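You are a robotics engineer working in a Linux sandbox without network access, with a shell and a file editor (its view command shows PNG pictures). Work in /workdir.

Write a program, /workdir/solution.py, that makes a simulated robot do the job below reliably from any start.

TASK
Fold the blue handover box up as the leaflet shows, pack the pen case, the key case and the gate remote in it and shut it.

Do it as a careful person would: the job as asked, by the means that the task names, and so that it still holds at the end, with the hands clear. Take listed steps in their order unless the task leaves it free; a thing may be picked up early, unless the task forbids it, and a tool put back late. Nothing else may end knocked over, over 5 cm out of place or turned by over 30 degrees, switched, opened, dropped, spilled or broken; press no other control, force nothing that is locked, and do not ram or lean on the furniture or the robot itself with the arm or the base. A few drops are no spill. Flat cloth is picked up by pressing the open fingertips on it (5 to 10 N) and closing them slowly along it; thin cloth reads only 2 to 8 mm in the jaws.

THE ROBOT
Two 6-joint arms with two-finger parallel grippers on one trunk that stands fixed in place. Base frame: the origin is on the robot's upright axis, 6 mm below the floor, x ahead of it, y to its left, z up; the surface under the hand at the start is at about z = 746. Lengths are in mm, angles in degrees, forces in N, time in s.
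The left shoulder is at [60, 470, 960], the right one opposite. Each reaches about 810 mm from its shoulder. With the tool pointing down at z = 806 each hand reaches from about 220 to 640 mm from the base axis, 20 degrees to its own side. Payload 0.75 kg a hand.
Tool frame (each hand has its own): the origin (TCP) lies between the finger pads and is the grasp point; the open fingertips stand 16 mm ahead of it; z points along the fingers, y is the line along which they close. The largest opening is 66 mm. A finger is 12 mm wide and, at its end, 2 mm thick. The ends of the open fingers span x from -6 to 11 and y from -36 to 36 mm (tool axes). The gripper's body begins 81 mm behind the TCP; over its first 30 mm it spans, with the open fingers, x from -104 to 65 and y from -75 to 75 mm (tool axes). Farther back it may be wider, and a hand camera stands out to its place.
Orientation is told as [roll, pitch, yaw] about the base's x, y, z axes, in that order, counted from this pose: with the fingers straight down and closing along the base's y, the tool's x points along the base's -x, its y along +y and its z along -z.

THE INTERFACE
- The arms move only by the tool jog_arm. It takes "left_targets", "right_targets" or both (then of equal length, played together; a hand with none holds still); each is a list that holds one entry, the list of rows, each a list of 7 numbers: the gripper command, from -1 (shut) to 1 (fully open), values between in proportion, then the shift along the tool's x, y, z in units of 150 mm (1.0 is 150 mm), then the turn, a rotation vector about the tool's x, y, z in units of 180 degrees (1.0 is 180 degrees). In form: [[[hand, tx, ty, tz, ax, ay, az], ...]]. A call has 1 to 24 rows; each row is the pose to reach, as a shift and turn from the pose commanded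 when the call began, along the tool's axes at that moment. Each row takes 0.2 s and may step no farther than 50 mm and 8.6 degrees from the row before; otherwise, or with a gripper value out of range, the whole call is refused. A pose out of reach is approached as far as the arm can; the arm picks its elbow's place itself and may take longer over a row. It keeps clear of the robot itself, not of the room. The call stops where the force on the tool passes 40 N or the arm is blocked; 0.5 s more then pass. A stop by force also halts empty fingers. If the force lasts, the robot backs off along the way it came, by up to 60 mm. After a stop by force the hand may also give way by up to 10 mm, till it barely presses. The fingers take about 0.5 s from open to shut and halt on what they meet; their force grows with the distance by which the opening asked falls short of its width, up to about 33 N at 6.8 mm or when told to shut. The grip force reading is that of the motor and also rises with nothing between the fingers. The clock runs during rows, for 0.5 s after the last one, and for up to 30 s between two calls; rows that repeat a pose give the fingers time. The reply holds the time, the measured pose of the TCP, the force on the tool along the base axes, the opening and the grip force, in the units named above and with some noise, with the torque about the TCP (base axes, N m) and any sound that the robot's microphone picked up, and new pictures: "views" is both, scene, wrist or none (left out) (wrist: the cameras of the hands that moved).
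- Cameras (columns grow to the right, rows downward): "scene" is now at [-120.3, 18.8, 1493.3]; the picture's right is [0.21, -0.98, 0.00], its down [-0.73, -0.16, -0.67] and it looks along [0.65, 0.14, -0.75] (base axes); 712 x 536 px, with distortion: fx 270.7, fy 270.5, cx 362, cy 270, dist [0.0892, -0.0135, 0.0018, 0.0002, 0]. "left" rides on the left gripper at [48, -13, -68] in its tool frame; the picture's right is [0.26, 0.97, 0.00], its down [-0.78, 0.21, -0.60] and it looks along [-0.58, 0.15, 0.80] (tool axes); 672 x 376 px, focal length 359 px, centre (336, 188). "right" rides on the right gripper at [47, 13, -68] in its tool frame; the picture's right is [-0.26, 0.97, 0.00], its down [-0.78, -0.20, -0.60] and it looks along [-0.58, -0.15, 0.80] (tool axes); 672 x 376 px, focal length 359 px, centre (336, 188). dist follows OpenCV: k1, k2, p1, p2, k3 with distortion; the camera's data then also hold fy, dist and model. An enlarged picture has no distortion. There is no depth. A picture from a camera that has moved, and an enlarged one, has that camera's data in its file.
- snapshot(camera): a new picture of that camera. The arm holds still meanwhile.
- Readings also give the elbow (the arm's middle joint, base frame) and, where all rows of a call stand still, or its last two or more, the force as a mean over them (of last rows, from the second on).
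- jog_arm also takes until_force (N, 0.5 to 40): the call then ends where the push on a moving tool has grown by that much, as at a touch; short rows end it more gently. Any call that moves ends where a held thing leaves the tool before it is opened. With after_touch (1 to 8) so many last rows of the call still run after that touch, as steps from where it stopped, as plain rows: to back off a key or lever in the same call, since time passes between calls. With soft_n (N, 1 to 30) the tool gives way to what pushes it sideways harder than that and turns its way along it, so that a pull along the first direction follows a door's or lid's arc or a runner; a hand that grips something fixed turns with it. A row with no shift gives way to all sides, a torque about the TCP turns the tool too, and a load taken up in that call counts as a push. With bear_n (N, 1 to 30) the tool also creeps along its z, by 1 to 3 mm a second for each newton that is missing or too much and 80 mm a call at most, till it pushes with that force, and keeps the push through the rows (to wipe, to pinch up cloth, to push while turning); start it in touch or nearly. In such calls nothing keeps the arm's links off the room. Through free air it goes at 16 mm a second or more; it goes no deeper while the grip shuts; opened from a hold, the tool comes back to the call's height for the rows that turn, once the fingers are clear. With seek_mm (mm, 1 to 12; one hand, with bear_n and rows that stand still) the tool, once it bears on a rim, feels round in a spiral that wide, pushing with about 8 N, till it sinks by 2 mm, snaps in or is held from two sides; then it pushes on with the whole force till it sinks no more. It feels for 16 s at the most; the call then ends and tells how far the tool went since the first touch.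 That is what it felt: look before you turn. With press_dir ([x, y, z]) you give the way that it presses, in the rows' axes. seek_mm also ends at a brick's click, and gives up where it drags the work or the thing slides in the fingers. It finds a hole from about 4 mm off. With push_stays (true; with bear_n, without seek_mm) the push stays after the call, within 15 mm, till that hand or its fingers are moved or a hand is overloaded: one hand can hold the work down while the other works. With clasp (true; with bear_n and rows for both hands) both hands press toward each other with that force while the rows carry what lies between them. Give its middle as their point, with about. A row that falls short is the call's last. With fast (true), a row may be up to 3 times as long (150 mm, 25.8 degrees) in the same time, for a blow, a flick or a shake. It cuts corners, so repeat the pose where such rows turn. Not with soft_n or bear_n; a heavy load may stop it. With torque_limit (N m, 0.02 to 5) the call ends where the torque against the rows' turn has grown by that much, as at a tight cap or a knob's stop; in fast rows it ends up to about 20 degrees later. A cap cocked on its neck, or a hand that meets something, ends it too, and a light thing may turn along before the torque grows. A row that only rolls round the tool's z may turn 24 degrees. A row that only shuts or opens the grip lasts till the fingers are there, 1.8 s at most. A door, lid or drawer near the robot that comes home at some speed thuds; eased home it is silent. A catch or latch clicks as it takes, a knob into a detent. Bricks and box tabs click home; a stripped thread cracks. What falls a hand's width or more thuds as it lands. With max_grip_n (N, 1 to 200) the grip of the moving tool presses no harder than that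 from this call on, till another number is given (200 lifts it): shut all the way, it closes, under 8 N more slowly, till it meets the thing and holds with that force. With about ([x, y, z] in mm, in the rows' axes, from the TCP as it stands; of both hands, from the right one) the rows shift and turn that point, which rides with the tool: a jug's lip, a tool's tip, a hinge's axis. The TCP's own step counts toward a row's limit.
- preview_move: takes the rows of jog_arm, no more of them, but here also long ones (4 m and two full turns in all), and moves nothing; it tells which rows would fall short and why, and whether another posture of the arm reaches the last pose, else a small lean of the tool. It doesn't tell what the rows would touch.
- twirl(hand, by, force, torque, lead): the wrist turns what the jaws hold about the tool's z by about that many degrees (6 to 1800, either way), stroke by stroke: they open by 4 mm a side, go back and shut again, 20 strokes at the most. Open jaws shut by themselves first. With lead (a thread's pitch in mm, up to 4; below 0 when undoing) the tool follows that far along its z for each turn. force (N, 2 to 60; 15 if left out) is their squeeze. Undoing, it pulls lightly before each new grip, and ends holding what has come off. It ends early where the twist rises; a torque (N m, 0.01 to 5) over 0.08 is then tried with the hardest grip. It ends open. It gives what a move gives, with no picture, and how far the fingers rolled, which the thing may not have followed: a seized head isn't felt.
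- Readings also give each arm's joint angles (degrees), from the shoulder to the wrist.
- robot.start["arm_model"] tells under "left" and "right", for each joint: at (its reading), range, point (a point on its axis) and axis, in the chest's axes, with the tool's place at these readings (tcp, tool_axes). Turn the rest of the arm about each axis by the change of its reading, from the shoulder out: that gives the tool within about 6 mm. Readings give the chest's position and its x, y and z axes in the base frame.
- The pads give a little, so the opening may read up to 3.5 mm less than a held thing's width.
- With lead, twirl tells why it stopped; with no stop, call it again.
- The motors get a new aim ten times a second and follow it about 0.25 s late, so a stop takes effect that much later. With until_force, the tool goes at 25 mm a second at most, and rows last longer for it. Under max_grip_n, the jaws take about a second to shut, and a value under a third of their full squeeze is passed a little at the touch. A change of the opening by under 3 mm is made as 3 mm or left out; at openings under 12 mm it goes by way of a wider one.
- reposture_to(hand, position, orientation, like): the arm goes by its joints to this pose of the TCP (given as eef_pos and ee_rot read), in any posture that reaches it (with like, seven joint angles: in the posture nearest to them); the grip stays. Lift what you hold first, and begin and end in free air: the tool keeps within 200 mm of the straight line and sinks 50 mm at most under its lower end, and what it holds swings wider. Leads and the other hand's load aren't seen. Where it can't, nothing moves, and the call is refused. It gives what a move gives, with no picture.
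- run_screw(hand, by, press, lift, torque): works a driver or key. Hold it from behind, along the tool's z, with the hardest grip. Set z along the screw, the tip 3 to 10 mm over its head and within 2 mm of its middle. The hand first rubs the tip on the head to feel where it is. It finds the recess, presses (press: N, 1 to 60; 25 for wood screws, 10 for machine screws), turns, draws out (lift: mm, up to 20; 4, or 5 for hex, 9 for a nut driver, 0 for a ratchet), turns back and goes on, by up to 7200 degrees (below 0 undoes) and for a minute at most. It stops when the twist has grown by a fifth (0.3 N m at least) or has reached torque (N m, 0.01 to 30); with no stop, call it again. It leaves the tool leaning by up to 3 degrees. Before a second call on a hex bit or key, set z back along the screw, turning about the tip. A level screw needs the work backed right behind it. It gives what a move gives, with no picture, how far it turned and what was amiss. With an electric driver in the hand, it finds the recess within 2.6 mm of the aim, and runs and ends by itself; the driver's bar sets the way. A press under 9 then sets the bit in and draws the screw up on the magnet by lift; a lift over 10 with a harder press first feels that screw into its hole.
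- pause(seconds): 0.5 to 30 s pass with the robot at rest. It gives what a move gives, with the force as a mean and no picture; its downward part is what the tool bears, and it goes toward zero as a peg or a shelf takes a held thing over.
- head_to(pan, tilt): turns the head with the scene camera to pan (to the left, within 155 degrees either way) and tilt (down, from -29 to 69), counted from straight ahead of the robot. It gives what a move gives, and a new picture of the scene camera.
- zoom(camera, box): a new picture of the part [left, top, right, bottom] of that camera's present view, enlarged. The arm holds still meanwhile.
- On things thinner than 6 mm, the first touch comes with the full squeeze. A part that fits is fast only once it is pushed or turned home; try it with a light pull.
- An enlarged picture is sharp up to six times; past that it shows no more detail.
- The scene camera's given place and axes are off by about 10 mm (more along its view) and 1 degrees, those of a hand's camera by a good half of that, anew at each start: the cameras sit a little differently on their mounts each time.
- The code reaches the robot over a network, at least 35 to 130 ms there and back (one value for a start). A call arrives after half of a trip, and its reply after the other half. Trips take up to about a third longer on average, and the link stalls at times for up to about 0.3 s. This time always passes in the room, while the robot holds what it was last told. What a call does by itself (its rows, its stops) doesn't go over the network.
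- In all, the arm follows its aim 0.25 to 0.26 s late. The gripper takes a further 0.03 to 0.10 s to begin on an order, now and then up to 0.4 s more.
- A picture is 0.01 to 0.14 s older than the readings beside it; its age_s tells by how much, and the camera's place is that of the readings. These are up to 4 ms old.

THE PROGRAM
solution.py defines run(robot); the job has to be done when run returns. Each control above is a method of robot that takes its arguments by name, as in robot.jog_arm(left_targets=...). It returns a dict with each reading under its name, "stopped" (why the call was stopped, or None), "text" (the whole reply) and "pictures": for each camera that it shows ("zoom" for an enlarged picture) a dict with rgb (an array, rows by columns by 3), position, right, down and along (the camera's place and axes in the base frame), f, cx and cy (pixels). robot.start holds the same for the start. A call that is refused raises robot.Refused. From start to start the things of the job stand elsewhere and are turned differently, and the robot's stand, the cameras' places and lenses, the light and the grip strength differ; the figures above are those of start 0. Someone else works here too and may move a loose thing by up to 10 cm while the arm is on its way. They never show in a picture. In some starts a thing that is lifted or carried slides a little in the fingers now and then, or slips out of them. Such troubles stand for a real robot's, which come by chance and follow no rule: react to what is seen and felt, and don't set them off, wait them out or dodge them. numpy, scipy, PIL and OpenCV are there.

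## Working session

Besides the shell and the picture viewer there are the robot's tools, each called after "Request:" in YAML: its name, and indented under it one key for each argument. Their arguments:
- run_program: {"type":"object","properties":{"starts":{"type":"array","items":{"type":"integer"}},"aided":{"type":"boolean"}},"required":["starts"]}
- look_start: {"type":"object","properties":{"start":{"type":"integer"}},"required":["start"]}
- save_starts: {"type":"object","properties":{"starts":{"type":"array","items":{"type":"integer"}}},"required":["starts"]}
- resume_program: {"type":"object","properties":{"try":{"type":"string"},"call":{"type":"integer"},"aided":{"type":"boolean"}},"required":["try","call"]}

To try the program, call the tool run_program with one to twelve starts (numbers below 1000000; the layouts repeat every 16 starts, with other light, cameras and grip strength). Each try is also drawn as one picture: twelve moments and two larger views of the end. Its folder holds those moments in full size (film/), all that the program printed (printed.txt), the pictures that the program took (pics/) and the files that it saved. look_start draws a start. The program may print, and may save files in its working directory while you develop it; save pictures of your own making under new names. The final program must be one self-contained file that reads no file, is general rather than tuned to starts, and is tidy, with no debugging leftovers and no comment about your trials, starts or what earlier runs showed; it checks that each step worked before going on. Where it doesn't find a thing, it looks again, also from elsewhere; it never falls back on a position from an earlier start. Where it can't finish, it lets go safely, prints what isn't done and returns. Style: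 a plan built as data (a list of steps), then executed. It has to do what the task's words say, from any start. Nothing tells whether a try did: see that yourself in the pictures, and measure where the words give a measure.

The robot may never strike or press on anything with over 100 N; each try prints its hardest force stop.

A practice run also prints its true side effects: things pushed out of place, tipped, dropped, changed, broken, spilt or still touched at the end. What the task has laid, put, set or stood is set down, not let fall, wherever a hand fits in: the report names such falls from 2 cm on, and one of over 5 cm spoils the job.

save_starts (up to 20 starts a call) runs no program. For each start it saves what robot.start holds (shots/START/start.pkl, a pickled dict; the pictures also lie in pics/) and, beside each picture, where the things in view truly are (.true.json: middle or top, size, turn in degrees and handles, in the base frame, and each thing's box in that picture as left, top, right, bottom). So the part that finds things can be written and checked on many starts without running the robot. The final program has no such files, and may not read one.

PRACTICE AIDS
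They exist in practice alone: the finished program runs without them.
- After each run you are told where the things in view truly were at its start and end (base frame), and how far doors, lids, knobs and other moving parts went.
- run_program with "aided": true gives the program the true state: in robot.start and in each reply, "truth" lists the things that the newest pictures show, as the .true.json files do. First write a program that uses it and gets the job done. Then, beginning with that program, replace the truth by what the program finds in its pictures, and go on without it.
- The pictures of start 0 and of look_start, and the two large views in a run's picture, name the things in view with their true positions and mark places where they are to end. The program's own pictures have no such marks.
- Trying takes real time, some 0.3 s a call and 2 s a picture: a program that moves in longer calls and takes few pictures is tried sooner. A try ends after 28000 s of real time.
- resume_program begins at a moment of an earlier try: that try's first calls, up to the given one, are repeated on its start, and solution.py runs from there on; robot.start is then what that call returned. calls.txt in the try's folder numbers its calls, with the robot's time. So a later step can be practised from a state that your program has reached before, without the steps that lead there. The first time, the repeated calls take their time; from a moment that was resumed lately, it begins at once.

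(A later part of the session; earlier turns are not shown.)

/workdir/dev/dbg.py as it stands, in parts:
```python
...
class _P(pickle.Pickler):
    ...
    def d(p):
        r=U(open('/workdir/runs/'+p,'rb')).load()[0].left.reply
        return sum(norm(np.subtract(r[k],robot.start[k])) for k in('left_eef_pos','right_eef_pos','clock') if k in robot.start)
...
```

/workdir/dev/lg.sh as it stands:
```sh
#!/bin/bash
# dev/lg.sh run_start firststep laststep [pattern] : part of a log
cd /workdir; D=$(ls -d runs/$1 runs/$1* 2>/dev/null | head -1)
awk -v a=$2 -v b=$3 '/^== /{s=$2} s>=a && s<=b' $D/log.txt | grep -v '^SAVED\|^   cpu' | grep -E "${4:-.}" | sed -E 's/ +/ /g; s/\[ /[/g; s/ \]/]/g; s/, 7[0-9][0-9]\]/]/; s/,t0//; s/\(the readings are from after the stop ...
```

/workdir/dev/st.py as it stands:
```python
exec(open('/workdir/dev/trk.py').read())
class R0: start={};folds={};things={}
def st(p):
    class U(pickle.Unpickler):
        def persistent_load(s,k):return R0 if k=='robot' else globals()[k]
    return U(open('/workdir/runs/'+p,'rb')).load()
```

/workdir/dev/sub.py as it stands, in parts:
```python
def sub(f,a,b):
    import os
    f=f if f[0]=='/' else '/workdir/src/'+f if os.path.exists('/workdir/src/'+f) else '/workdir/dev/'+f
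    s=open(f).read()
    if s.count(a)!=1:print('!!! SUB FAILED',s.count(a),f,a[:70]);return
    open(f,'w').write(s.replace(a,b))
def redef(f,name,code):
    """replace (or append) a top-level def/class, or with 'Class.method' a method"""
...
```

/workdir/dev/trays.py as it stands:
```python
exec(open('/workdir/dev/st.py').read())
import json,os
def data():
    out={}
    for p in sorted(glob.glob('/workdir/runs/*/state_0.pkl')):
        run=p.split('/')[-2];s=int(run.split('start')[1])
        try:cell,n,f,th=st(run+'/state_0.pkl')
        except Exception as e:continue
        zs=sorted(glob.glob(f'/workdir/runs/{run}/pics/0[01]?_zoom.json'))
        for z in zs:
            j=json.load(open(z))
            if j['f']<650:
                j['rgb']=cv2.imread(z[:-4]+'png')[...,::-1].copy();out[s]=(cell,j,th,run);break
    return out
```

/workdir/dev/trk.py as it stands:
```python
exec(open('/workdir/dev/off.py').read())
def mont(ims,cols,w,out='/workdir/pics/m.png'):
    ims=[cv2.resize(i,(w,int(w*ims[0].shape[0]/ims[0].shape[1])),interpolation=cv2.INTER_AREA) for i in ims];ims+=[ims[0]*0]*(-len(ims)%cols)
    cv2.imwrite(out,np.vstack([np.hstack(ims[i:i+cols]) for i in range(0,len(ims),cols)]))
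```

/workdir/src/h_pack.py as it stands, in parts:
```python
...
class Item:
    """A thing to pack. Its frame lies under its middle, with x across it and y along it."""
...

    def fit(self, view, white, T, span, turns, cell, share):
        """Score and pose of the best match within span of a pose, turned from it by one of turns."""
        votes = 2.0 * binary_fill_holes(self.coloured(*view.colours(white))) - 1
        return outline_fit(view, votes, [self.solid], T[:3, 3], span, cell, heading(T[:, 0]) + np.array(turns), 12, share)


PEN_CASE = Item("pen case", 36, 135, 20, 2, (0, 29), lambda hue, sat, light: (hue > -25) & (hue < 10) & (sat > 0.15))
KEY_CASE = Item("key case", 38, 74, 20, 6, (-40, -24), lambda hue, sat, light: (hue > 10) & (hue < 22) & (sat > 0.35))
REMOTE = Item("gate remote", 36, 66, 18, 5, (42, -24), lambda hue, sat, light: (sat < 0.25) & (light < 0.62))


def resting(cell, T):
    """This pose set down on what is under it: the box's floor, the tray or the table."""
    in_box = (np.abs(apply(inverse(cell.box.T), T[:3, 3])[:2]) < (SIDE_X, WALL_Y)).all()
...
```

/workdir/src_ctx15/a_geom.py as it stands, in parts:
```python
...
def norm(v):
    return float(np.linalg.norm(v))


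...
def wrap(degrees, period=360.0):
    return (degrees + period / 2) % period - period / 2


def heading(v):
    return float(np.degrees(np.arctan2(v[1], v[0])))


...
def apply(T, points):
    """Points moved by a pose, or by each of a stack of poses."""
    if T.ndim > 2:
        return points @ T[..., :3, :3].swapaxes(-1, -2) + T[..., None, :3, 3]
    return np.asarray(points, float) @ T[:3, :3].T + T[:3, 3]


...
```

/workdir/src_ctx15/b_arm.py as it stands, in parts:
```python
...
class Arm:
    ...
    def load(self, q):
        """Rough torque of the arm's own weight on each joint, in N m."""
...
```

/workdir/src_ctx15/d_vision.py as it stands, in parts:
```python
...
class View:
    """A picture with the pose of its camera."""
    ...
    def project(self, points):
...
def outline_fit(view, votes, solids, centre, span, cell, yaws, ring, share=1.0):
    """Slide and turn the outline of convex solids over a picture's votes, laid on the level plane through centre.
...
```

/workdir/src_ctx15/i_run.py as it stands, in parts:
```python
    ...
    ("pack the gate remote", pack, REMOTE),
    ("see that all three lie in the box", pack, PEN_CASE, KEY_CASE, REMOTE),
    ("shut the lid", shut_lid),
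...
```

```bash
cd /workdir; cp -r src src_ctx16; bash dev/ed.sh <<'E'
redef('h_pack.py','Item.fit','''
    def fit(self, view, white, T, span, turns, cell, share):
        """Score and pose of the best match within span of a pose, turned from it by one of turns, with or without glare on it."""
        colours, yaws = view.colours(white), heading(T[:, 0]) + np.array(turns)
        return max((outline_fit(view, 2.0 * binary_fill_holes(self.coloured(*colours, glare)) - 1, [self.solid], T[:3, 3], span, cell, yaws, 12, share)
                    for glare in (0, 1)), key=lambda fit: fit[0])
''')
sub('h_pack.py','''PEN_CASE = Item("pen case", 36, 135, 20, 2, (0, 29), lambda hue, sat, light: (hue > -25) & (hue < 10) & (sat > 0.15))
KEY_CASE = Item("key case", 38, 74, 20, 6, (-40, -24), lambda hue, sat, light: (hue > 10) & (hue < 22) & (sat > 0.35))
REMOTE = Item("gate remote", 36, 66, 18, 5, (42, -24), lambda hue, sat, light: (sat < 0.25) & (light < 0.62))
''','''PEN_CASE = Item("pen case", 36, 135, 20, 2, (0, 29),
                lambda hue, sat, light, glare: (hue > -25 - 20 * glare) & (hue < 10) & (sat > 0.15 - 0.06 * glare))
KEY_CASE = Item("key case", 38, 74, 20, 6, (-40, -24),
                lambda hue, sat, light, glare: (hue > 10 - 2 * glare) & (hue < 22 + 3 * glare) & (sat > 0.35 - 0.08 * glare))
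REMOTE = Item("gate remote", 36, 66, 18, 5, (42, -24),
              lambda hue, sat, light, glare: (sat < 0.25) & (light < 0.62 + 0.22 * glare))
''')
E
python3 /tmp/t.py | cut -c1-400 | sed 's/h\[[^|]*//g'
cat > /tmp/t2.py <<'E'
exec(open('/workdir/dev/st.py').read())
IT={i.name:i for i in (PEN_CASE,KEY_CASE,REMOTE)}
import collections
rows=collections.defaultdict(list)
for f in sorted(glob.glob('runs/105_*/my/*_item.pkl')+glob.glob('runs/098_*/my/*_item.pkl')):
    pic,VT,hid,name,white,T=pickle.load(open(f,'rb'));it=IT[name]
    v=View(pic,VT);v.hidden=hid.astype(np.float32);cam='scene' if VT[2,3]>1300 else 'hand'
    c=v.colours(white);r=[]
    for g in (0,1):
        votes=2.0*binary_fill_holes(it.coloured(*c,g))-1
        s,U=outline_fit(v,votes,[it.solid],T[:3,3],120 if cam=='scene' else 10,2.5,heading(T[:,0])+np.arange(-90,90,5),12,1 if cam=='scene' else .4)
        r.append((round(s,2),round(norm(U[:2,3]-T[:2,3]))))
    rows[name,cam,r[0][0]>.5].append((r[0][0],r[1][0],r[1][1],f[5:-9]))
for k,v in rows.items():
    a=np.array([x[:3] for x in v]);print(k,len(v),'old',a[:,0].min(),a[:,0].max(),'new',a[:,1].min(),a[:,1].max(),[x for x in v if x[1]>x[0]+.05 and x[1]>.3 or x[1]>x[0]>.5 and x[2]>3])
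E
time python3 /tmp/t2.py
```

```text
57 1 0.81 e6 | 0.92 e5 | 0.80 e5 
22 1 0.80 e6 | 0.90 e5 | 0.93 e4 
14 1 0.87 e3 | 0.93 e5 | 0.84 e5 
38 1 0.87 e6 | 0.94 e6 | 0.84 e5 
29 1 0.89 e6 | 0.92 e7 | 0.93 e4 
11 1 0.84 e7 | 0.92 e3 | 0.82 e4 
12 1 0.86 e4 | 0.91 e4 | 0.90 e5 
60 1 0.86 e5 | 0.89 e3 | 0.79 e4 
27 1 0.72 e6 | 0.93 e3 | 0.93 e6 
17 1 0.84 e5 | 0.94 e7 | 0.93 e4 
57 1.12 0.81 e5 | 0.91 e3 | 0.80 e2 
22 1.2 0.75 e6 | 0.92 e5 | 0.78 e5 
38 1.3 0.87 e5 | 0.93 e4 | 0.84 e2 
29 1.3 0.89 e6 | 0.91 e6 | 0.93 e5 
11 1.2 0.76 e7 | 0.93 e3 | 0.82 e4 
('pen case', 'scene', False) 35 old -0.06 0.27 new -0.05 0.27 []
('pen case', 'scene', True) 73 old 0.6 0.88 new 0.6 0.89 [(0.83, 0.89, 0, '098_start18/my/0803'), (0.7, 0.78, 0, '098_start27/my/0638'), (0.7, 0.77, 0, '098_start27/my/0658'), (0.7, 0.78, 0, '098_start27/my/0664'), (0.81, 0.89, 2, '098_start27/my/0683'), (0.8, 0.88, 2, '098_start27/my/0726'), (0.8, 0.86, 0, '105_start48/my/0711'), (0.82, 0.88, 0, '105_start54/my/0721'), (0.77, 0.84, 0, '105_start55/my/0732'), (0.78, 0.86, 0, '105_start60/my/0658')]
('pen case', 'hand', True) 23 old 0.69 0.91 new 0.84 0.91 [(0.86, 0.87, 10, '098_start27/my/0660'), (0.86, 0.87, 8, '105_start53/my/0644'), (0.69, 0.86, 0, '105_start58/my/0701')]
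('key case', 'scene', False) 20 old 0.08 0.15 new 0.11 0.53 [(0.15, 0.44, 137, '098_start38/my/1058'), (0.15, 0.51, 135, '105_start51/my/0631'), (0.15, 0.5, 137, '105_start51/my/0637'), (0.15, 0.53, 143, '105_start53/my/0679'), (0.08, 0.35, 133, '105_start54/my/0723'), (0.13, 0.53, 134, '105_start60/my/0660')]
('key case', 'scene', True) 55 old 0.77 0.89 new 0.78 0.91 [(0.84, 0.9, 0, '098_start30/my/0764')]
('key case', 'hand', True) 20 old 0.52 0.91 new 0.53 0.92 [(0.52, 0.53, 10, '105_start51/my/0634')]
('gate remote', 'scene', False) 28 old 0.09 0.46 new 0.11 0.83 [(0.26, 0.51, 98, '098_start16/my/0647'), (0.34, 0.48, 122, '098_start16/my/0663'), (0.41, 0.6, 29, '098_start18/my/0823'), (0.46, 0.58, 121, '098_start24/my/0810'), (0.19, 0.41, 75, '098_start30/my/0800'), (0.18, 0.4, 83, '098_start30/my/0819'), (0.19, 0.41, 75, '098_start30/my/0838'), (0.18, 0.4, 73, '098_start30/my/0857'), (0.18, 0.4, 80, '098_start30/my/0876'), (0.19, 0.42, 75, '098_start30/my/0895'), (0.25, 0.53, 70, '098_start31/my/0724'), (0.21, 0.44, 33, '098_start35/my/1309'), (0.11, 0.7, 120, '105_start48/my/0694'), (0.44, 0.54, 26, '105_start50/my/0641'), (0.09, 0.78, 31, '105_start54/my/0741'), (0.31, 0.47, 67, '105_start56/my/0677'), (0.37, 0.83, 0, '105_start60/my/0684'), (0.3, 0.76, 6, '105_start60/my/0685')]
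('gate remote', 'scene', True) 66 old 0.53 0.89 new 0.6 0.89 [(0.53, 0.7, 13, '098_start18/my/0843'), (0.53, 0.62, 15, '098_start30/my/0821'), (0.53, 0.63, 12, '098_start30/my/0840'), (0.54, 0.62, 12, '098_start30/my/0859'), (0.53, 0.62, 14, '098_start30/my/0878'), (0.53, 0.62, 20, '098_start30/my/0897')]
('gate remote', 'hand', True) 39 old 0.59 0.91 new 0.58 0.91 [(0.82, 0.9, 0, '098_start30/my/0804'), (0.67, 0.71, 8, '098_start30/my/0823'), (0.75, 0.78, 7, '098_start30/my/0825'), (0.76, 0.84, 10, '098_start30/my/0844'), (0.6, 0.66, 2, '098_start30/my/0861'), (0.73, 0.81, 9, '098_start30/my/0863'), (0.61, 0.7, 2, '098_start30/my/0880'), (0.76, 0.83, 10, '098_start30/my/0882'), (0.63, 0.7, 5, '098_start30/my/0899'), (0.78, 0.82, 7, '098_start30/my/0901'), (0.63, 0.88, 2, '098_start35/my/1316'), (0.67, 0.88, 0, '098_start38/my/1099'), (0.66, 0.77, 0, '105_start50/my/0645'), (0.61, 0.87, 2, '105_start52/my/0801'), (0.82, 0.89, 0, '105_start60/my/0690')]
('gate remote', 'hand', False) 1 old 0.34 0.34 new 0.34 0.34 []
real	0m27.720s
user	0m27.591s
sys	0m0.267s
```

```bash
cd /workdir; cat > /tmp/t3.py <<'E'
exec(open('/workdir/dev/st.py').read())
IT={i.name:i for i in (PEN_CASE,KEY_CASE,REMOTE)}
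ims=[]
for f in '105_start48/my/0694 105_start54/my/0741 098_start18/my/0823 098_start24/my/0810 105_start50/my/0641 105_start53/my/0679'.split():
    pic,VT,hid,name,white,T=pickle.load(open('runs/'+f+'_item.pkl','rb'));it=IT[name]
    v=View(pic,VT);v.hidden=hid.astype(np.float32)
    c=v.colours(white);m=binary_fill_holes(it.coloured(*c,1))
    s,U=outline_fit(v,2.0*m-1,[it.solid],T[:3,3],120,2.5,heading(T[:,0])+np.arange(-90,90,5),12,1)
    im=pic['rgb'][...,::-1].copy();im[m,1]=im[m,1]//2+120
    cv2.polylines(im,[cv2.convexHull(v.project(apply(U,it.solid)).astype(np.int32))],True,(0,0,255),2);cv2.putText(im,f'{s:.2f}',(5,40),0,1.2,(0,0,255),2);ims.append(im)
mont(ims,3,440)
E
python3 /tmp/t3.py
```

```text
(no output)
```

View /workdir/pics/m.png

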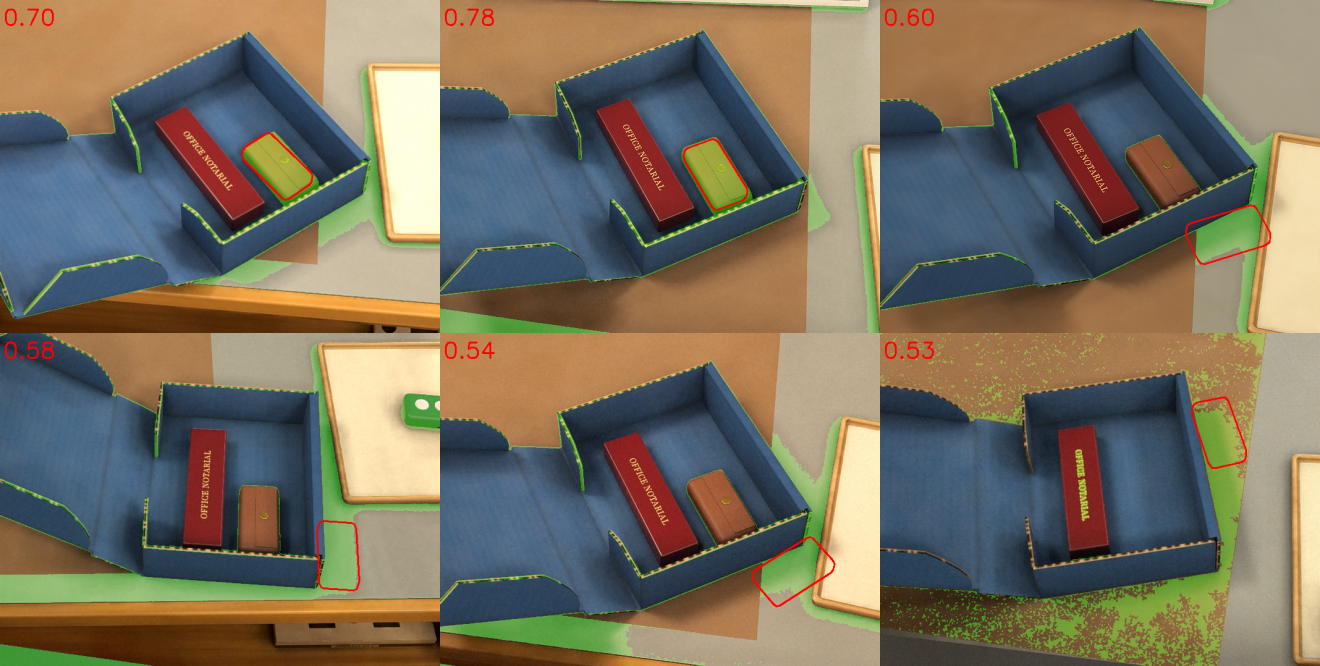

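```bash
cd /workdir; bash dev/ed.sh <<'E'
redef('h_pack.py','Item.fit','''
    def fit(self, view, white, T, span, turns, cell, share):
        """Score and pose of the best match within span of a pose, turned from it by one of turns.

        The paler shades of an item under glare are less telling, so a match on those counts for less."""
        colours, fits = view.colours(white), []
        others = np.any([item.coloured(*colours, 0) for item in ITEMS if item is not self], axis=0)
        for glare in (0, 1):
            votes = 2.0 * (binary_fill_holes(self.coloured(*colours, glare)) & ~others) - 1
            score, found = outline_fit(view, votes, [self.solid], T[:3, 3], span, cell, heading(T[:, 0]) + np.array(turns), 12, share)
            fits.append((score - 0.12 * glare, found))
        return max(fits, key=lambda fit: fit[0])
''')
sub('h_pack.py','(hue < 22 + 3 * glare)','(hue < 22)')
sub('h_pack.py','''(light < 0.62 + 0.22 * glare))
''','''(light < 0.62 + 0.22 * glare))
ITEMS = (PEN_CASE, KEY_CASE, REMOTE)
''')
sub('i_run.py','pack, PEN_CASE, KEY_CASE, REMOTE)','pack, *ITEMS)')
E
python3 /tmp/t.py | cut -c1-400 | sed 's/h\[[^|]*//g'
cat > /tmp/t2.py <<'E'
exec(open('/workdir/dev/st.py').read())
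IT={i.name:i for i in (PEN_CASE,KEY_CASE,REMOTE)}
import collections
rows=collections.defaultdict(list)
for f in sorted(glob.glob('runs/105_*/my/*_item.pkl')+glob.glob('runs/098_*/my/*_item.pkl')):
    pic,VT,hid,name,white,T=pickle.load(open(f,'rb'));it=IT[name]
    v=View(pic,VT);v.hidden=hid.astype(np.float32);cam='scene' if VT[2,3]>1300 else 'hand'
    c=v.colours(white);span=120 if cam=='scene' else 10;sh=1 if cam=='scene' else .4
    s0,U0=outline_fit(v,2.0*binary_fill_holes(it.coloured(*c,0))-1,[it.solid],T[:3,3],span,2.5,heading(T[:,0])+np.arange(-90,90,5),12,sh)
    s,U=it.fit(v,white,T,span,range(-90,90,5),2.5,sh)
    rows[name,cam,s0>.5].append((round(s0,2),round(s,2),round(norm(U[:2,3]-U0[:2,3])),f[5:-9]))
for k,v in rows.items():
    a=np.array([x[:3] for x in v]);print(k,len(v),'old',a[:,0].min(),a[:,0].max(),'new',a[:,1].min(),a[:,1].max(),[x for x in v if abs(x[1]-x[0])>.04 and max(x[:2])>.3 or x[1]>.5 and x[2]>3])
E
python3 /tmp/t2.py; cat src/f_stroke.py
```

```text
57 1 0.81 e6 | 0.82 e6 | 0.68 e5 
22 1 0.80 e6 | 0.81 e5 | 0.84 e4 
14 1 0.87 e3 | 0.88 e5 | 0.83 e5 
38 1 0.87 e6 | 0.87 e6 | 0.79 e6 
29 1 0.88 e6 | 0.83 e6 | 0.89 e5 
11 1 0.78 e7 | 0.88 e4 | 0.77 e5 
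12 1 0.86 e4 | 0.82 e5 | 0.81 e5 
60 1 0.78 e5 | 0.78 e4 | 0.67 e4 
27 1 0.65 e6 | 0.84 e3 | 0.81 e6 
17 1 0.84 e5 | 0.85 e7 | 0.83 e4 
57 1.12 0.80 e5 | 0.82 e5 | 0.68 e2 
22 1.2 0.72 e6 | 0.81 e5 | 0.74 e6 
38 1.3 0.86 e5 | 0.87 e4 | 0.80 e2 
29 1.3 0.88 e6 | 0.82 e6 | 0.89 e5 
11 1.2 0.72 e7 | 0.88 e4 | 0.78 e4 
('pen case', 'scene', False) 35 old -0.06 0.27 new -0.06 0.25 []
('pen case', 'scene', True) 73 old 0.6 0.88 new 0.57 0.85 [(0.88, 0.82, 0, '098_start16/my/0605'), (0.83, 0.77, 0, '098_start16/my/0627'), (0.84, 0.78, 0, '098_start16/my/0681'), (0.83, 0.78, 0, '098_start18/my/0803'), (0.84, 0.79, 2, '098_start18/my/0861'), (0.87, 0.82, 0, '098_start24/my/0754'), (0.88, 0.82, 0, '098_start24/my/0770'), (0.84, 0.77, 0, '098_start24/my/0790'), (0.84, 0.77, 0, '098_start24/my/0832'), (0.81, 0.75, 0, '098_start27/my/0683'), (0.8, 0.74, 0, '098_start27/my/0726'), (0.84, 0.77, 0, '098_start30/my/0761'), (0.85, 0.8, 0, '098_start31/my/0700'), (0.86, 0.82, 0, '098_start35/my/1264'), (0.83, 0.77, 0, '098_start35/my/1283'), (0.83, 0.78, 0, '098_start35/my/1336'), (0.87, 0.82, 0, '098_start38/my/1037'), (0.82, 0.76, 0, '098_start38/my/1056'), (0.83, 0.77, 0, '098_start38/my/1116'), (0.87, 0.81, 0, '105_start48/my/0637'), (0.87, 0.81, 0, '105_start48/my/0657'), (0.81, 0.75, 0, '105_start48/my/0676'), (0.8, 0.74, 0, '105_start48/my/0711'), (0.87, 0.81, 0, '105_start49/my/0586'), (0.87, 0.81, 0, '105_start49/my/0608'), (0.82, 0.76, 0, '105_start49/my/0624'), (0.82, 0.76, 0, '105_start49/my/0666'), (0.87, 0.81, 0, '105_start50/my/0581'), (0.87, 0.81, 0, '105_start50/my/0598'), (0.84, 0.79, 0, '105_start50/my/0618'), (0.83, 0.77, 0, '105_start50/my/0660'), (0.86, 0.8, 0, '105_start51/my/0614'), (0.83, 0.77, 0, '105_start51/my/0629'), (0.84, 0.78, 0, '105_start51/my/0703'), (0.8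, 0.76, 0, '105_start52/my/0772'), (0.85, 0.8, 0, '105_start53/my/0639'), (0.8, 0.74, 0, '105_start53/my/0662'), (0.85, 0.79, 0, '105_start53/my/0677'), (0.85, 0.79, 0, '105_start53/my/0725'), (0.84, 0.78, 0, '105_start55/my/0749'), (0.84, 0.79, 0, '105_start55/my/0790'), (0.87, 0.83, 0, '105_start56/my/0608'), (0.87, 0.83, 0, '105_start56/my/0629'), (0.84, 0.78, 0, '105_start56/my/0651'), (0.85, 0.78, 0, '105_start56/my/0699'), (0.87, 0.83, 0, '105_start58/my/0635'), (0.87, 0.83, 0, '105_start58/my/0655'), (0.87, 0.82, 0, '105_start58/my/0676'), (0.88, 0.84, 0, '105_start58/my/0696'), (0.88, 0.84, 0, '105_start58/my/0717'), (0.88, 0.84, 0, '105_start58/my/0721'), (0.88, 0.84, 0, '105_start58/my/0725'), (0.78, 0.72, 0, '105_start60/my/0658'), (0.81, 0.75, 0, '105_start60/my/0707')]
('pen case', 'hand', True) 23 old 0.69 0.91 new 0.72 0.9 [(0.9, 0.84, 0, '098_start16/my/0610'), (0.88, 0.84, 0, '098_start18/my/0785'), (0.85, 0.79, 0, '098_start24/my/0775'), (0.86, 0.82, 0, '098_start27/my/0660'), (0.86, 0.81, 0, '098_start27/my/0668'), (0.88, 0.84, 0, '098_start30/my/0747'), (0.88, 0.83, 0, '098_start35/my/1266'), (0.89, 0.85, 0, '098_start38/my/1039'), (0.9, 0.85, 0, '105_start48/my/0659'), (0.9, 0.86, 0, '105_start49/my/0611'), (0.89, 0.85, 0, '105_start51/my/0616'), (0.89, 0.85, 0, '105_start52/my/0757'), (0.86, 0.81, 0, '105_start53/my/0644'), (0.91, 0.87, 0, '105_start54/my/0706'), (0.9, 0.86, 0, '105_start56/my/0634')]
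('key case', 'scene', False) 20 old 0.08 0.15 new 0.08 0.15 []
('key case', 'scene', True) 55 old 0.77 0.89 new 0.77 0.89 []
('key case', 'hand', True) 20 old 0.52 0.91 new 0.5 0.91 []
('gate remote', 'scene', False) 28 old 0.09 0.46 new 0.1 0.71 [(0.26, 0.39, 201, '098_start16/my/0647'), (0.41, 0.48, 7, '098_start18/my/0823'), (0.25, 0.41, 111, '098_start31/my/0724'), (0.21, 0.32, 16, '098_start35/my/1309'), (0.37, 0.71, 0, '105_start60/my/0684'), (0.3, 0.64, 6, '105_start60/my/0685')]
('gate remote', 'scene', True) 66 old 0.53 0.89 new 0.53 0.89 [(0.53, 0.58, 45, '098_start18/my/0843')]
('gate remote', 'hand', True) 39 old 0.59 0.91 new 0.5 0.91 [(0.6, 0.55, 0, '098_start30/my/0829'), (0.61, 0.57, 0, '098_start30/my/0848'), (0.59, 0.5, 0, '098_start30/my/0905'), (0.63, 0.76, 0, '098_start35/my/1316'), (0.67, 0.76, 0, '098_start38/my/1099'), (0.61, 0.75, 0, '105_start52/my/0801')]
('gate remote', 'hand', False) 1 old 0.34 0.34 new 0.34 0.34 []


# ---------------------------------------------------------------- strokes and holds

MOST_STRAIN = 20.0


class Stance:
    """A way to hold the hand in a frame: the jaws close along its x, and the hand leans along its y by pitch.

    A key is (x, z, roll, opening, press, push): where the inner fingertip is, how far the hand is rolled over
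    toward x, the jaws' opening, and the forces down and along x, which may be left out."""

    def __init__(self, frame, pitch=0.0, inner=1, twist=0.0):
        self.frame, self.pitch, self.inner, self.twist = frame, pitch, inner, twist

    def moved(self, T):
        return type(self)(T @ self.frame, self.pitch, self.inner, self.twist)

    def pose(self, x, z, roll, opening, *forces):
        R = spin(Y * roll) @ spin(X * self.pitch * (1 + self.twist * roll / 45)) @ tool_axes(-Z, X * self.inner)
        low_corner = 5 * R[:, 0] * np.sign(self.pitch) * self.inner
        return self.frame @ tool_at(vec(x, 0, z + 1.7 * max(0.0, sin(roll))) + low_corner, R, self.inner, opening)

    def path(self, *keys, spacing=3.01):
        """Goals from the first key through the others, close enough to follow in straight lines."""
        keys, goals = [np.pad(key, (0, 6 - len(key))) for key in keys], []
        for a, b in zip(keys, keys[1:]):
            for key in np.linspace(a, b, 2 + int(np.abs(b - a).max() / spacing))[1:]:
                goals.append(Goal(self.pose(*key), key[3], self.frame[:3, :3] @ vec(key[5], 0, -key[4]), self.inner))
        return goals

    def tip(self, arm):
        return apply(inverse(self.frame), arm.tip(self.inner))

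    def roll(self, arm):
        closing = self.frame[:3, :3].T @ arm.tool[:3, 1] * self.inner
        return heading(vec(closing[0], -closing[2]))


class Pivot(Stance):
    """A stance with the hand upright, in which a key's roll turns it about the inner fingertip instead."""

    def pose(self, x, z, roll, opening, *forces):
        return Stance(self.frame @ pose(spin(Z * roll)), inner=self.inner).pose(x, z, 4, opening)


def astride(angle, reach, opening):
    """Key with the jaws astride a panel that stands at this angle, and their tips this far from its crease."""
    return -reach * cos(angle) + opening / 2 * sin(angle), reach * sin(angle) + opening / 2 * cos(angle) - CARD / 2, angle - 90, opening


def shortfall(margin):
    return np.maximum(0, 10 - margin) ** 2 / 10


class Stroke:
    """A hand's motion through keys at the box, and the stances in which it may be made.

    The first frame, pitch and twist are preferred, and so is a distance from the shoulder within radii.
    The hand comes in along its fingers from back millimetres off. As a grip, it leaves creases at the angles in sets."""

    def __init__(self, cell, arm, frames, keys, pitches=(0,), inners=(1, -1), twists=(0,), radii=(0, 999), back=0, kind=Stance, sets=()):
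        self.cell, self.arm, self.keys, self.radii, self.back, self.sets = cell, arm, keys, radii, shift(-Z * back), dict(sets)
        self.stances = [kind(*choice) for choice in itertools.product(frames, pitches, inners, twists)]
        self.poses = np.array([[way.pose(*keys[0]) @ self.back] + [way.pose(*key) for key in keys] for way in self.stances])
        hand = np.vstack([part[:8] for part in arm.hand_parts(np.eye(4), keys[0][3])])
        self.corners = np.hstack([apply(self.poses[:, index], hand) for index in (0, -1)]
                                 + [apply(self.poses[:, index], hand[16:]) for index in (1, (len(keys) + 1) // 2)])
        self.bias = np.array([abs(way.pitch - pitches[0]) / 40 + abs(way.twist - twists[0]) + norm((way.frame - frames[0])[:3, 3]) / 25
                              for way in self.stances])
        # A stretched arm meters forces badly.
        self.elbow_share = 0.3 if max(norm(key[4:]) for key in keys) > 8 else 0.7

    def strains(self, places):
        """How awkward each stance is with the box at each of these places."""
        poses = places[:, None, None] @ self.poses
        q = self.arm.solve(poses)
        margin = np.minimum((q - JOINT_LOW) * (1, 1, 1, 1, 2, 1), JOINT_HIGH - q).min((2, 3))
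        margin = np.minimum(margin, self.elbow_share * (q[..., 2].min(2) - JOINT_LOW[2]))
        radius = np.hypot(*(poses[:, :, 1, :2, 3] - self.arm.shoulder[:2]).T).T
        strain = self.bias + shortfall(margin) + ((radius - np.clip(radius, *self.radii)) / 25) ** 2
        strain += 100 * (np.abs(np.diff(q, axis=2)) > 120).any((2, 3))
        place, way = np.nonzero(strain < MOST_STRAIN)
        strain[place, way] += shortfall(self.cell.room(apply(places[place], self.corners[way])) - 5)
        return strain

    def easiest(self):
        strains = self.strains(self.cell.box.T[None])[0]
        if strains.min() > MOST_STRAIN:
            raise Trouble(f"the {self.arm.side} hand cannot get at the box")
        return np.argmin(strains + 0.002 * np.abs(self.arm.solve(self.cell.box.T @ self.poses[:, 0]) - self.arm.aim).sum(1))

    def begin(self, way=None):
        """Bring the hand to the first key, and return its stance in the room."""
        way = self.easiest() if way is None else way
        stance = self.stances[way].moved(self.cell.box.T)
        print('  stroke', self.arm.side, stance.pitch, stance.inner, stance.twist, self.strains(self.cell.box.T[None])[0, way].round(1))  #DEV
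        approach(self.cell, self.arm, stance.pose(*self.keys[0]), self.keys[0][3], self.back)
        return stance


def approach(cell, arm, T, opening, back=np.eye(4)):
    """Bring a hand to a pose at the box; after a long way, see first that the box is still there."""
    if arm.astray or norm(pose_vector(inverse(T) @ arm.target)) > 25:
        cell.go(arm, arm.raised(T @ back, cell.table + 62), opening)
        if not cell.hold:
            cell.check_box()
    arm.move(T, opening)
    arm.settle()


class Hold:
    """A hand's hold on the box: a grip on a wall, or fingertips pressed on the floor."""

    def __init__(self, stroke, way=None):
        self.cell, self.arm, self.stroke, self.opening = stroke.cell, stroke.arm, stroke, stroke.keys[0][3]
        self.way = stroke.easiest() if way is None else way
        self.cell.park(self.arm.partner)
        self.arm.follow(stroke.begin(self.way).path(*stroke.keys))
        self.cell.hold = self
        if self.opening:
            self.arm.settle(2.5, 2)
            clamp(self.arm)
            self.cell.box = self.cell.box.folded(stroke.sets)
        self.down = shift(Z * (self.arm.tool - self.arm.target)[2, 3]) @ self.arm.target

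    def carry(self, places):
        self.cell.park(self.arm.partner)
        grip = inverse(self.cell.box.T) @ self.down
        self.down = places[-1] @ grip
        if self.opening:
            goals = [Goal(shift(Z * 4) @ T @ grip, 0) for T in places] + [Goal(self.down, 0)]
        else:
            goals = [Goal(T @ grip, 0, 2 * unit((T - last)[:3, 3]) - 10 * Z) for last, T in zip(places, places[1:])]
        self.arm.follow(goals)
        self.arm.settle(3)
        self.cell.box.T = places[-1]

    def lift(self, height, tilt):
        self.arm.move(shift(Z * height) @ about(self.arm.tip(), self.cell.box.T[:3, 0], tilt) @ self.down, pace=5, turn=1)

    def press(self, force):
        self.arm.follow([Goal(self.down, 0, force)] * 3, pace=4, turn=1)

    def release(self):
        self.cell.hold = None
        self.arm.unload()
        if self.opening:
            self.arm.jaws(self.opening, 3)
            self.arm.withdraw(60)
        else:
            self.arm.follow([Goal(shift(Z * height) @ self.arm.target, 0) for height in (2, 5, 10, 65)])


def clamp(arm, most=12):
    arm.jaws(0, 4, max_grip_n=200)
    note(CELL[0], 'clamp', arm)  #DEV
    if not 1 < arm.opening < most:
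        raise Trouble(f"the {arm.side} hand missed the card")


def floor_press(cell, roll=0):
    keys = [(44, 8, roll, 0), (44, 2, roll, 0), (44, 0, roll, 0), (44, 0, roll, 0, 10)]
    return Stroke(cell, cell.left, [cell.box.crease("back", 5)], keys, (0, -15, 15))


def side_grip(cell, s):
    """A grip that also sets the side upright."""
    name, keys = ("side", s), [(15, 70, 0, 44), (16, 23, 0, 44), astride(94, 23, 44)]
    return Stroke(cell, cell.left, [cell.box.crease(name, -10)], keys, s * vec(20, 8, 32, 42), sets={name: max(88, cell.box.folds[name])})


def left_hold(cell):
    """The left hand's way to move the box: by a side that stands, or else by dragging the flat blank."""
    standing = [s for s in (-1, 1) if cell.box.folds["side", s] > 58]
    return side_grip(cell, standing[0]) if standing else floor_press(cell)


def front_grip(cell):
    return Stroke(cell, cell.right, [cell.box.crease("front", -10)], [(17.5, 62, 0, 28), (17.5, 14, 0, 28)], (-30, -20, -40, -48), (1,))


# Places of the box are searched on a grid of x, y and yaw; a step of it counts as much as this strain.
GRID_STEP = vec(15, 15, 10)
STEP_COST = 0.15 * np.linalg.norm(np.mgrid[-1:2, -1:2, -1:2], axis=0)


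def places_around(T, turns):
    """Grid of poses with this one in its middle."""
    x, y, yaw = (np.mgrid[-13:14, -20:21, -turns:turns + 1].T * GRID_STEP).T
    places = np.zeros(x.shape + (4, 4)) + [T @ pose(spin(Z * turn)) for turn in yaw[0, 0]]
    places[..., :2, 3] += np.stack([x, y], axis=-1)
    return places


def travel_costs(passable):
    """Cost of the cheapest way from the middle of a grid to each of its cells."""
    costs = np.full(passable.shape, np.inf)
    costs.flat[costs.size // 2] = 0 if passable.flat[costs.size // 2] else np.inf
    while True:
        spread = np.where(passable, grey_erosion(costs, structure=-STEP_COST, mode="nearest"), np.inf)
        if (spread == costs).all():
            return costs
        costs = spread


def cheapest_way(costs, end):
    """The cells from the middle of a grid to this one."""
    padded, cells = np.pad(costs, 1, constant_values=np.inf), [end]
    while costs[cells[0]] > 0:
        around = padded[tuple(slice(i, i + 3) for i in cells[0])] + 0.99 * STEP_COST
        cells.insert(0, tuple(np.add(cells[0], np.unravel_index(around.argmin(), around.shape)) - 1))
    return tuple(np.transpose(cells))


def plan_move(cell, grip, strokes, bound):
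    """The grip's stance and the places along the way to where strain and travel add up to least, if that is under bound."""
    grid = places_around(cell.box.T, 20 if grip.keys[0][3] else 0)
    places, middle = grid.reshape(-1, 4, 4), grid[..., 0, 0].size // 2
    overhang = outside(cell.table_top, apply(places, cell.box.solids()[0])).max(1)
    chosen = np.flatnonzero(overhang <= max(0, overhang[middle]))
    room = np.full(len(places), -99.0)
    room[chosen] = cell.room(apply(places[chosen], cell.box.rim()))
    chosen = np.flatnonzero(room >= min(12, room[middle] - 1))
    gripping = np.full((len(places), len(grip.stances)), np.inf)
    gripping[chosen] = grip.strains(places[chosen])
    ways = [cell.hold.way] if cell.hold else range(len(grip.stances))
    costs = [travel_costs(gripping[:, way].reshape(grid.shape[:3]) < max(8, min(MOST_STRAIN, gripping[middle, way] + 1))) for way in ways]
    totals = np.array([cost.ravel() + gripping[:, way] + gripping[middle, way] / 2 for way, cost in zip(ways, costs)]) + shortfall(room - 10)
    order, best = np.argsort(totals.min(0)), None
    for chosen in np.array_split(order, len(order) // 400):
        sums = totals[:, chosen].min(0)
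        if sums[0] >= bound:
            break
        sums += sum(stroke.strains(places[chosen]).min(1) for stroke in strokes)
        if sums.min() < bound:
            bound, best = sums.min(), chosen[sums.argmin()]
    if best is None:
        return None, []
    index = totals[:, best].argmin()
    print('  plan', round(bound, 1), places[best][:2, 3].round(), round(heading(places[best][:, 0])), [round(float(s.strains(places[[best]]).min()), 1) for s in (grip, *strokes)])  #DEV
    return ways[index], grid[cheapest_way(costs[index], np.unravel_index(best, grid.shape[:3]))]


def strain_here(cell, strokes):
    """How awkward these strokes are, and how cramped the box is, where it lies now."""
    cramped = shortfall(cell.room(apply(cell.box.T, cell.box.rim())) - 10)
    return cramped + sum(stroke.strains(cell.box.T[None]).min() for stroke in strokes)


def hold_for(cell, grip, *strokes):
    """Take hold of the box by this grip, and bring it to where these strokes come easily."""
    for _ in range(3):
        way, places = plan_move(cell, cell.hold.stroke if cell.hold else grip, strokes, 3 * MOST_STRAIN)
        hold = cell.hold or Hold(grip, way)
        if len(places) > 1:
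            hold.carry(places)
        cell.look()
        if len(places) < 2 or strain_here(cell, strokes) < 8:
            break
    return hold


def place_for(cell, grip, *strokes, bearable=1.0):
    """Leave the box lying free where these strokes come easily. Returns whether a hand had to be laid on it."""
    strain = strain_here(cell, strokes)
    if strain > bearable:
        way, places = plan_move(cell, cell.hold.stroke if cell.hold else grip, strokes, strain - bearable * (not cell.hold))
        if len(places) > 1:
            (cell.hold or Hold(grip, way)).carry(places)
    if not cell.hold:
        return False
    cell.hold.release()
    cell.look()
    return True
```

```bash
cd /workdir; bash dev/lg.sh 105_start58 25 25 '.' | cut -c1-220 | head -60; grep "SAVED 2[34]" runs/105_start58/log.txt
```

```text
== 25 pack the pen case
[633] look 585/685 [458. 71.] 24 
[634] sight pen case scene -0.06
[635] sight pen case scene 0.92 [600.3 -101.6 733.3] -69 inbox [58.1 -215.9] true (array([598., -115., 752.]), -70.0)
 plan 38.8 [428. 41.] 14 [0.7, 36.0]
 stroke right -30 1 0 0.0
[643] clamp tip [-5.4 -76.2 20.2] F [-4.3 -2.9 1.2] w 8.2 33.1 
[650] look 522/605 [425. 46.] 15 T=90.0(84.1)
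[653] look 600/708 [425. 45.] 15 
[654] sight pen case scene -0.06
[655] sight pen case scene 0.92 [600.3 -101.6 733.3] -69 inbox [130. -188.3] true (array([598., -115., 752.]), -70.0)
 transfer 0 -1 45.4 right 20
[660] sight pen case right 0.89 [600.8 -102.1 733.3] -69 inbox [130.4 -188.9] true (array([598., -115., 752.]), -70.0)
[664] picked tip [134. -187. 18.6] F [-2.3 -0.2 11.4] w 38.7 18.4 
While trying to pack the pen case: the right arm cannot reach its next pose
[666] trouble tip [14.3 499. 324.] F [0.3 -0.2 -2.8] w 65.8 0.0 
[674] look 600/708 [425. 45.] 15 
[675] sight pen case scene -0.06
[676] sight pen case scene 0.92 [605.3 -100.6 733.3] -69 inbox [135.1 -188.7] true (array([603., -113., 752.]), -70.0)
 transfer 0 -1 47.8 right 20
[683] sight pen case right 0.89 [605.8 -101.1 733.3] -69 inbox [135.5 -189.3] true (array([603., -113., 752.]), -70.0)
 TXT 686 stopped in row 3 (right hand): the force on the tool passed its limit at 40 N 
While trying to pack the pen case: the right arm was stopped
[687] trouble tip [14.2 499. 324.] F [1.2 0.2 1.3] w 65.8 0.0 
[694] look 600/708 [425. 45.] 15 
[695] sight pen case scene -0.07
[696] sight pen case scene 0.94 [614.8 -93.6 733.3] -68 inbox [146.1 -184.4] true (array([612., -107., 752.]), -69.0)
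 transfer 14 -1 66.1 right 20
[701] sight pen case right 0.73 [613.8 -91.1 733.3] -68 inbox [145.8 -181.7] true (array([612., -107., 752.]), -69.0)
[705] picked tip [148.2 -178.1 19.5] F [-3.1 -1.4 12.3] w 39.0 17.9 
While trying to pack the pen case: the right arm cannot reach its next pose
[707] trouble tip [14.2 499. 324.] F [0.6 1.6 1.6] w 65.8 0.0 
[715] look 602/708 [425. 45.] 15 
[716] sight pen case scene -0.07
[717] sight pen case scene 0.93 [619.8 -93.6 733.3] -67 inbox [150.9 -185.7] true (array([617., -107., 752.]), -68.0)
While trying to pack the pen case: the pen case lies out of reach
[718] trouble tip [14.2 499. 324.] F [0.4 -0.5 0.4] w 65.8 0.0 
[719] look 603/708 [425. 45.] 15 
[720] sight pen case scene -0.06
[721] sight pen case scene 0.94 [619.8 -93.6 733.3] -68 inbox [151. -185.7] true (array([617., -107., 752.]), -68.0)
While trying to pack the pen case: the pen case lies out of reach
[722] trouble tip [14.2 499. 324.] F [0.4 -0.5 0.4] w 65.8 0.0 
[723] look 589/698 [425. 45.] 15 
[724] sight pen case scene -0.07
[725] sight pen case scene 0.94 [619.8 -93.6 733.3] -68 inbox [151. -185.7] true (array([617., -107., 752.]), -68.0)
While trying to pack the pen case: the pen case lies out of reach
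[726] trouble tip [14.2 499. 324.] F [0.4 -0.5 0.4] w 65.8 0.0 
NOT DONE
SAVED 23 at call 595
SAVED 24 at call 631
```

```bash
cd /workdir; bash dev/ed.sh <<'E'
sub('h_pack.py','''others = np.any([item.coloured(*colours, 0) for item in ITEMS if item is not self], axis=0)''','''others = np.any([binary_opening(item.coloured(*colours, 0), iterations=3) for item in ITEMS if item is not self], axis=0)''')
E
python3 /tmp/t2.py | cut -c1-500; for r in runs/09[68]_* runs/105_*; do echo -n "$r: "; grep ' transfer' $r/log.txt | awk '{printf "%s(%s,p%s,r%s) ",$4,substr($5,1,1),$2,$6}'; echo; done
cat > /tmp/t4.py <<'E'
exec(open('/workdir/dev/trays.py').read())
D=data()
for s in sorted(D,key=lambda s:(s%16,s)):
    th=D[s][2];row=[]
    for it in ITEMS:
        t=th[it.name];c=np.array(t['centre'][:2]);d=[c-(60,y) for y in(-470,470)];k=int(norm(d[1])<norm(d[0]));d=d[k]
        row.append(f"{'RL'[k]}{norm(d):.0f}/{wrap(heading(d)-t['yaw'],180):.0f}")
    print(s,*row,end=' | ')
E
python3 /tmp/t4.py
```

```text
('pen case', 'scene', False) 35 old -0.06 0.27 new -0.06 0.27 []
('pen case', 'scene', True) 73 old 0.6 0.88 new 0.6 0.88 []
('pen case', 'hand', True) 23 old 0.69 0.91 new 0.74 0.91 [(0.69, 0.74, 0, '105_start58/my/0701')]
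('key case', 'scene', False) 20 old 0.08 0.15 new 0.08 0.15 []
('key case', 'scene', True) 55 old 0.77 0.89 new 0.77 0.89 []
('key case', 'hand', True) 20 old 0.52 0.91 new 0.5 0.91 []
('gate remote', 'scene', False) 28 old 0.09 0.46 new 0.1 0.71 [(0.26, 0.39, 201, '098_start16/my/0647'), (0.41, 0.48, 7, '098_start18/my/0823'), (0.25, 0.41, 111, '098_start31/my/0724'), (0.21, 0.32, 16, '098_start35/my/1309'), (0.37, 0.71, 0, '105_start60/my/0684'), (0.3, 0.64, 6, '105_start60/my/0685')]
('gate remote', 'scene', True) 66 old 0.53 0.89 new 0.53 0.89 [(0.53, 0.58, 45, '098_start18/my/0843')]
('gate remote', 'hand', True) 39 old 0.59 0.91 new 0.59 0.91 [(0.63, 0.76, 0, '098_start35/my/1316'), (0.67, 0.76, 0, '098_start38/my/1099'), (0.61, 0.75, 0, '105_start52/my/0801')]
('gate remote', 'hand', False) 1 old 0.34 0.34 new 0.34 0.34 []
runs/096_start1: 
runs/096_start14: 2.5(r,p27,r-11) 0.7(r,p-27,r0) 0.4(r,p-14,r0) 2.0(r,p-40,r0) 
runs/096_start15: 0.8(r,p-27,r0) 0.7(r,p27,r0) 2.7(r,p-40,r0) 
runs/096_start19: 
runs/096_start22: 3.3(r,p27,r-11) 0.4(r,p14,r0) 3.7(r,p-40,r0) 
runs/096_start26: 13.0(r,p-14,r20) 0.4(r,p14,r0) 1.9(r,p-40,r0) 
runs/096_start28: 0.6(r,p14,r0) 0.7(r,p14,r0) 0.7(r,p-27,r0) 
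runs/096_start29: 0.8(r,p27,r0) 0.0(l,p0,r0) 0.7(r,p27,r0) 0.8(r,p27,r0) 
runs/096_start4: 0.7(r,p27,r0) 0.4(r,p14,r0) 1.9(r,p-40,r0) 
runs/096_start7: 2.8(r,p27,r-11) 0.4(r,p14,r0) 3.5(r,p-40,r0) 3.5(r,p-40,r0) 
runs/096_start8: 
runs/096_start9: 0.8(r,p27,r0) 0.4(r,p14,r0) 2.0(r,p-40,r0) 
runs/098_start16: 5.7(r,p40,r0) 0.7(r,p27,r0) 0.8(r,p-27,r0) 
runs/098_start17: 
runs/098_start18: 4.4(r,p27,r-11) 0.7(r,p27,r0) 0.7(r,p27,r0) 
runs/098_start21: 
runs/098_start23: 
runs/098_start24: 3.6(r,p0,r20) 0.0(r,p0,r0) 0.7(r,p-27,r0) 
runs/098_start27: 0.4(r,p14,r0) 0.4(r,p14,r0) 0.0(r,p0,r0) 0.7(r,p27,r0) 
runs/098_start30: 2.6(r,p27,r-11) 0.4(r,p-14,r0) 1.2(r,p-27,r0) 2.4(r,p-40,r0) 
runs/098_start31: 4.4(r,p-27,r11) 0.4(r,p14,r0) 2.2(r,p-40,r0) 
runs/098_start35: 2.5(r,p27,r-11) 0.4(r,p14,r0) 2.3(r,p-40,r0) 
runs/098_start38: 2.7(r,p27,r-11) 0.4(r,p14,r0) 3.0(r,p-40,r0) 3.0(r,p-40,r0) 
runs/098_start42: 
runs/105_start48: 1.1(r,p27,r0) 0.4(r,p14,r0) 2.4(r,p-40,r0) 
runs/105_start49: 1.1(r,p27,r0) 0.4(r,p14,r0) 1.9(r,p-40,r0) 
runs/105_start50: 0.9(r,p27,r0) 0.4(r,p14,r0) 1.9(r,p-40,r0) 
runs/105_start51: 1.9(r,p27,r0) 0.4(r,p14,r0) 0.4(r,p14,r0) 2.3(r,p-40,r0) 2.3(r,p-40,r0) 
runs/105_start52: 0.7(r,p27,r0) 0.4(r,p14,r0) 1.9(r,p-40,r0) 
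runs/105_start53: 2.8(l,p-27,r11) 0.0(l,p0,r0) 0.4(l,p-14,r0) 2.2(l,p27,r0) 
runs/105_start54: 0.7(r,p27,r0) 0.4(r,p14,r0) 1.2(r,p27,r0) 
runs/105_start55: 3.0(r,p27,r-11) 0.4(r,p14,r0) 3.3(r,p-40,r0) 
runs/105_start56: 3.8(r,p27,r11) 0.0(r,p0,r0) 0.7(r,p-27,r0) 
runs/105_start57: 
runs/105_start58: 45.4(r,p0,r20) 47.8(r,p0,r20) 66.1(r,p14,r20) 
runs/105_start60: 0.7(r,p27,r0) 0.4(r,p14,r0) 1.9(r,p-27,r0) 
0 R576/-65 R480/-58 R510/-55 | 16 R576/-65 R480/-58 R510/-55 | 48 R576/-65 R480/-58 R510/-55 | 1 R471/-1 R514/10 R457/16 | 17 R510/-57 R431/-47 R447/-45 | 49 R510/-57 R431/-47 R447/-45 | 2 R473/-46 R416/-34 R415/-32 | 18 R512/-49 R447/-39 R452/-37 | 50 R512/-49 R447/-39 R452/-37 | 3 R483/-55 R407/-44 R421/-43 | 19 R483/-55 R407/-44 R421/-43 | 35 R501/-63 R410/-54 R435/-52 | 51 R483/-55 R407/-44 R421/-43 | 4 R444/-64 R352/-53 R378/-53 | 52 R444/-64 R352/-53 R378/-53 | 5 R511/-49 R448/-38 R452/-36 | 21 R512/-57 R432/-47 R449/-45 | 53 R511/-49 R448/-38 R452/-36 | 6 R569/-53 R498/-44 R509/-41 | 22 R437/-63 R349/-51 R372/-51 | 38 R437/-63 R349/-51 R372/-51 | 54 R437/-63 R349/-51 R372/-51 | 7 R422/-74 R315/-66 R355/-65 | 23 R422/-74 R315/-66 R355/-65 | 55 R422/-74 R315/-66 R355/-65 | 8 R624/-69 R520/-64 R558/-60 | 24 R624/-69 R520/-64 R558/-60 | 56 R624/-69 R520/-64 R558/-60 | 9 R472/-47 R413/-35 R413/-34 | 57 R472/-47 R413/-35 R413/-34 | 10 R641/-75 R531/-71 R574/-66 | 26 R641/-75 R531/-71 R575/-66 | 42 R641/-75 R531/-71 R574/-66 | 58 R641/-75 R531/-71 R575/-66 | 11 R523/-78 R409/-74 R457/-70 | 27 R523/-78 R409/-74 R457/-70 | 12 R477/-59 R578/-71 R543/-52 | 28 R477/-59 R578/-71 R543/-52 | 60 R477/-59 R578/-71 R543/-52 | 13 R401/-31 R461/-50 R453/-28 | 29 R401/-31 R461/-50 R453/-28 | 14 R355/-63 R267/-48 R289/-51 | 30 R355/-63 R267/-48 R289/-51 | 15 R554/-73 R445/-68 R487/-64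 | 31 R554/-73 R445/-68 R487/-64 | 
```

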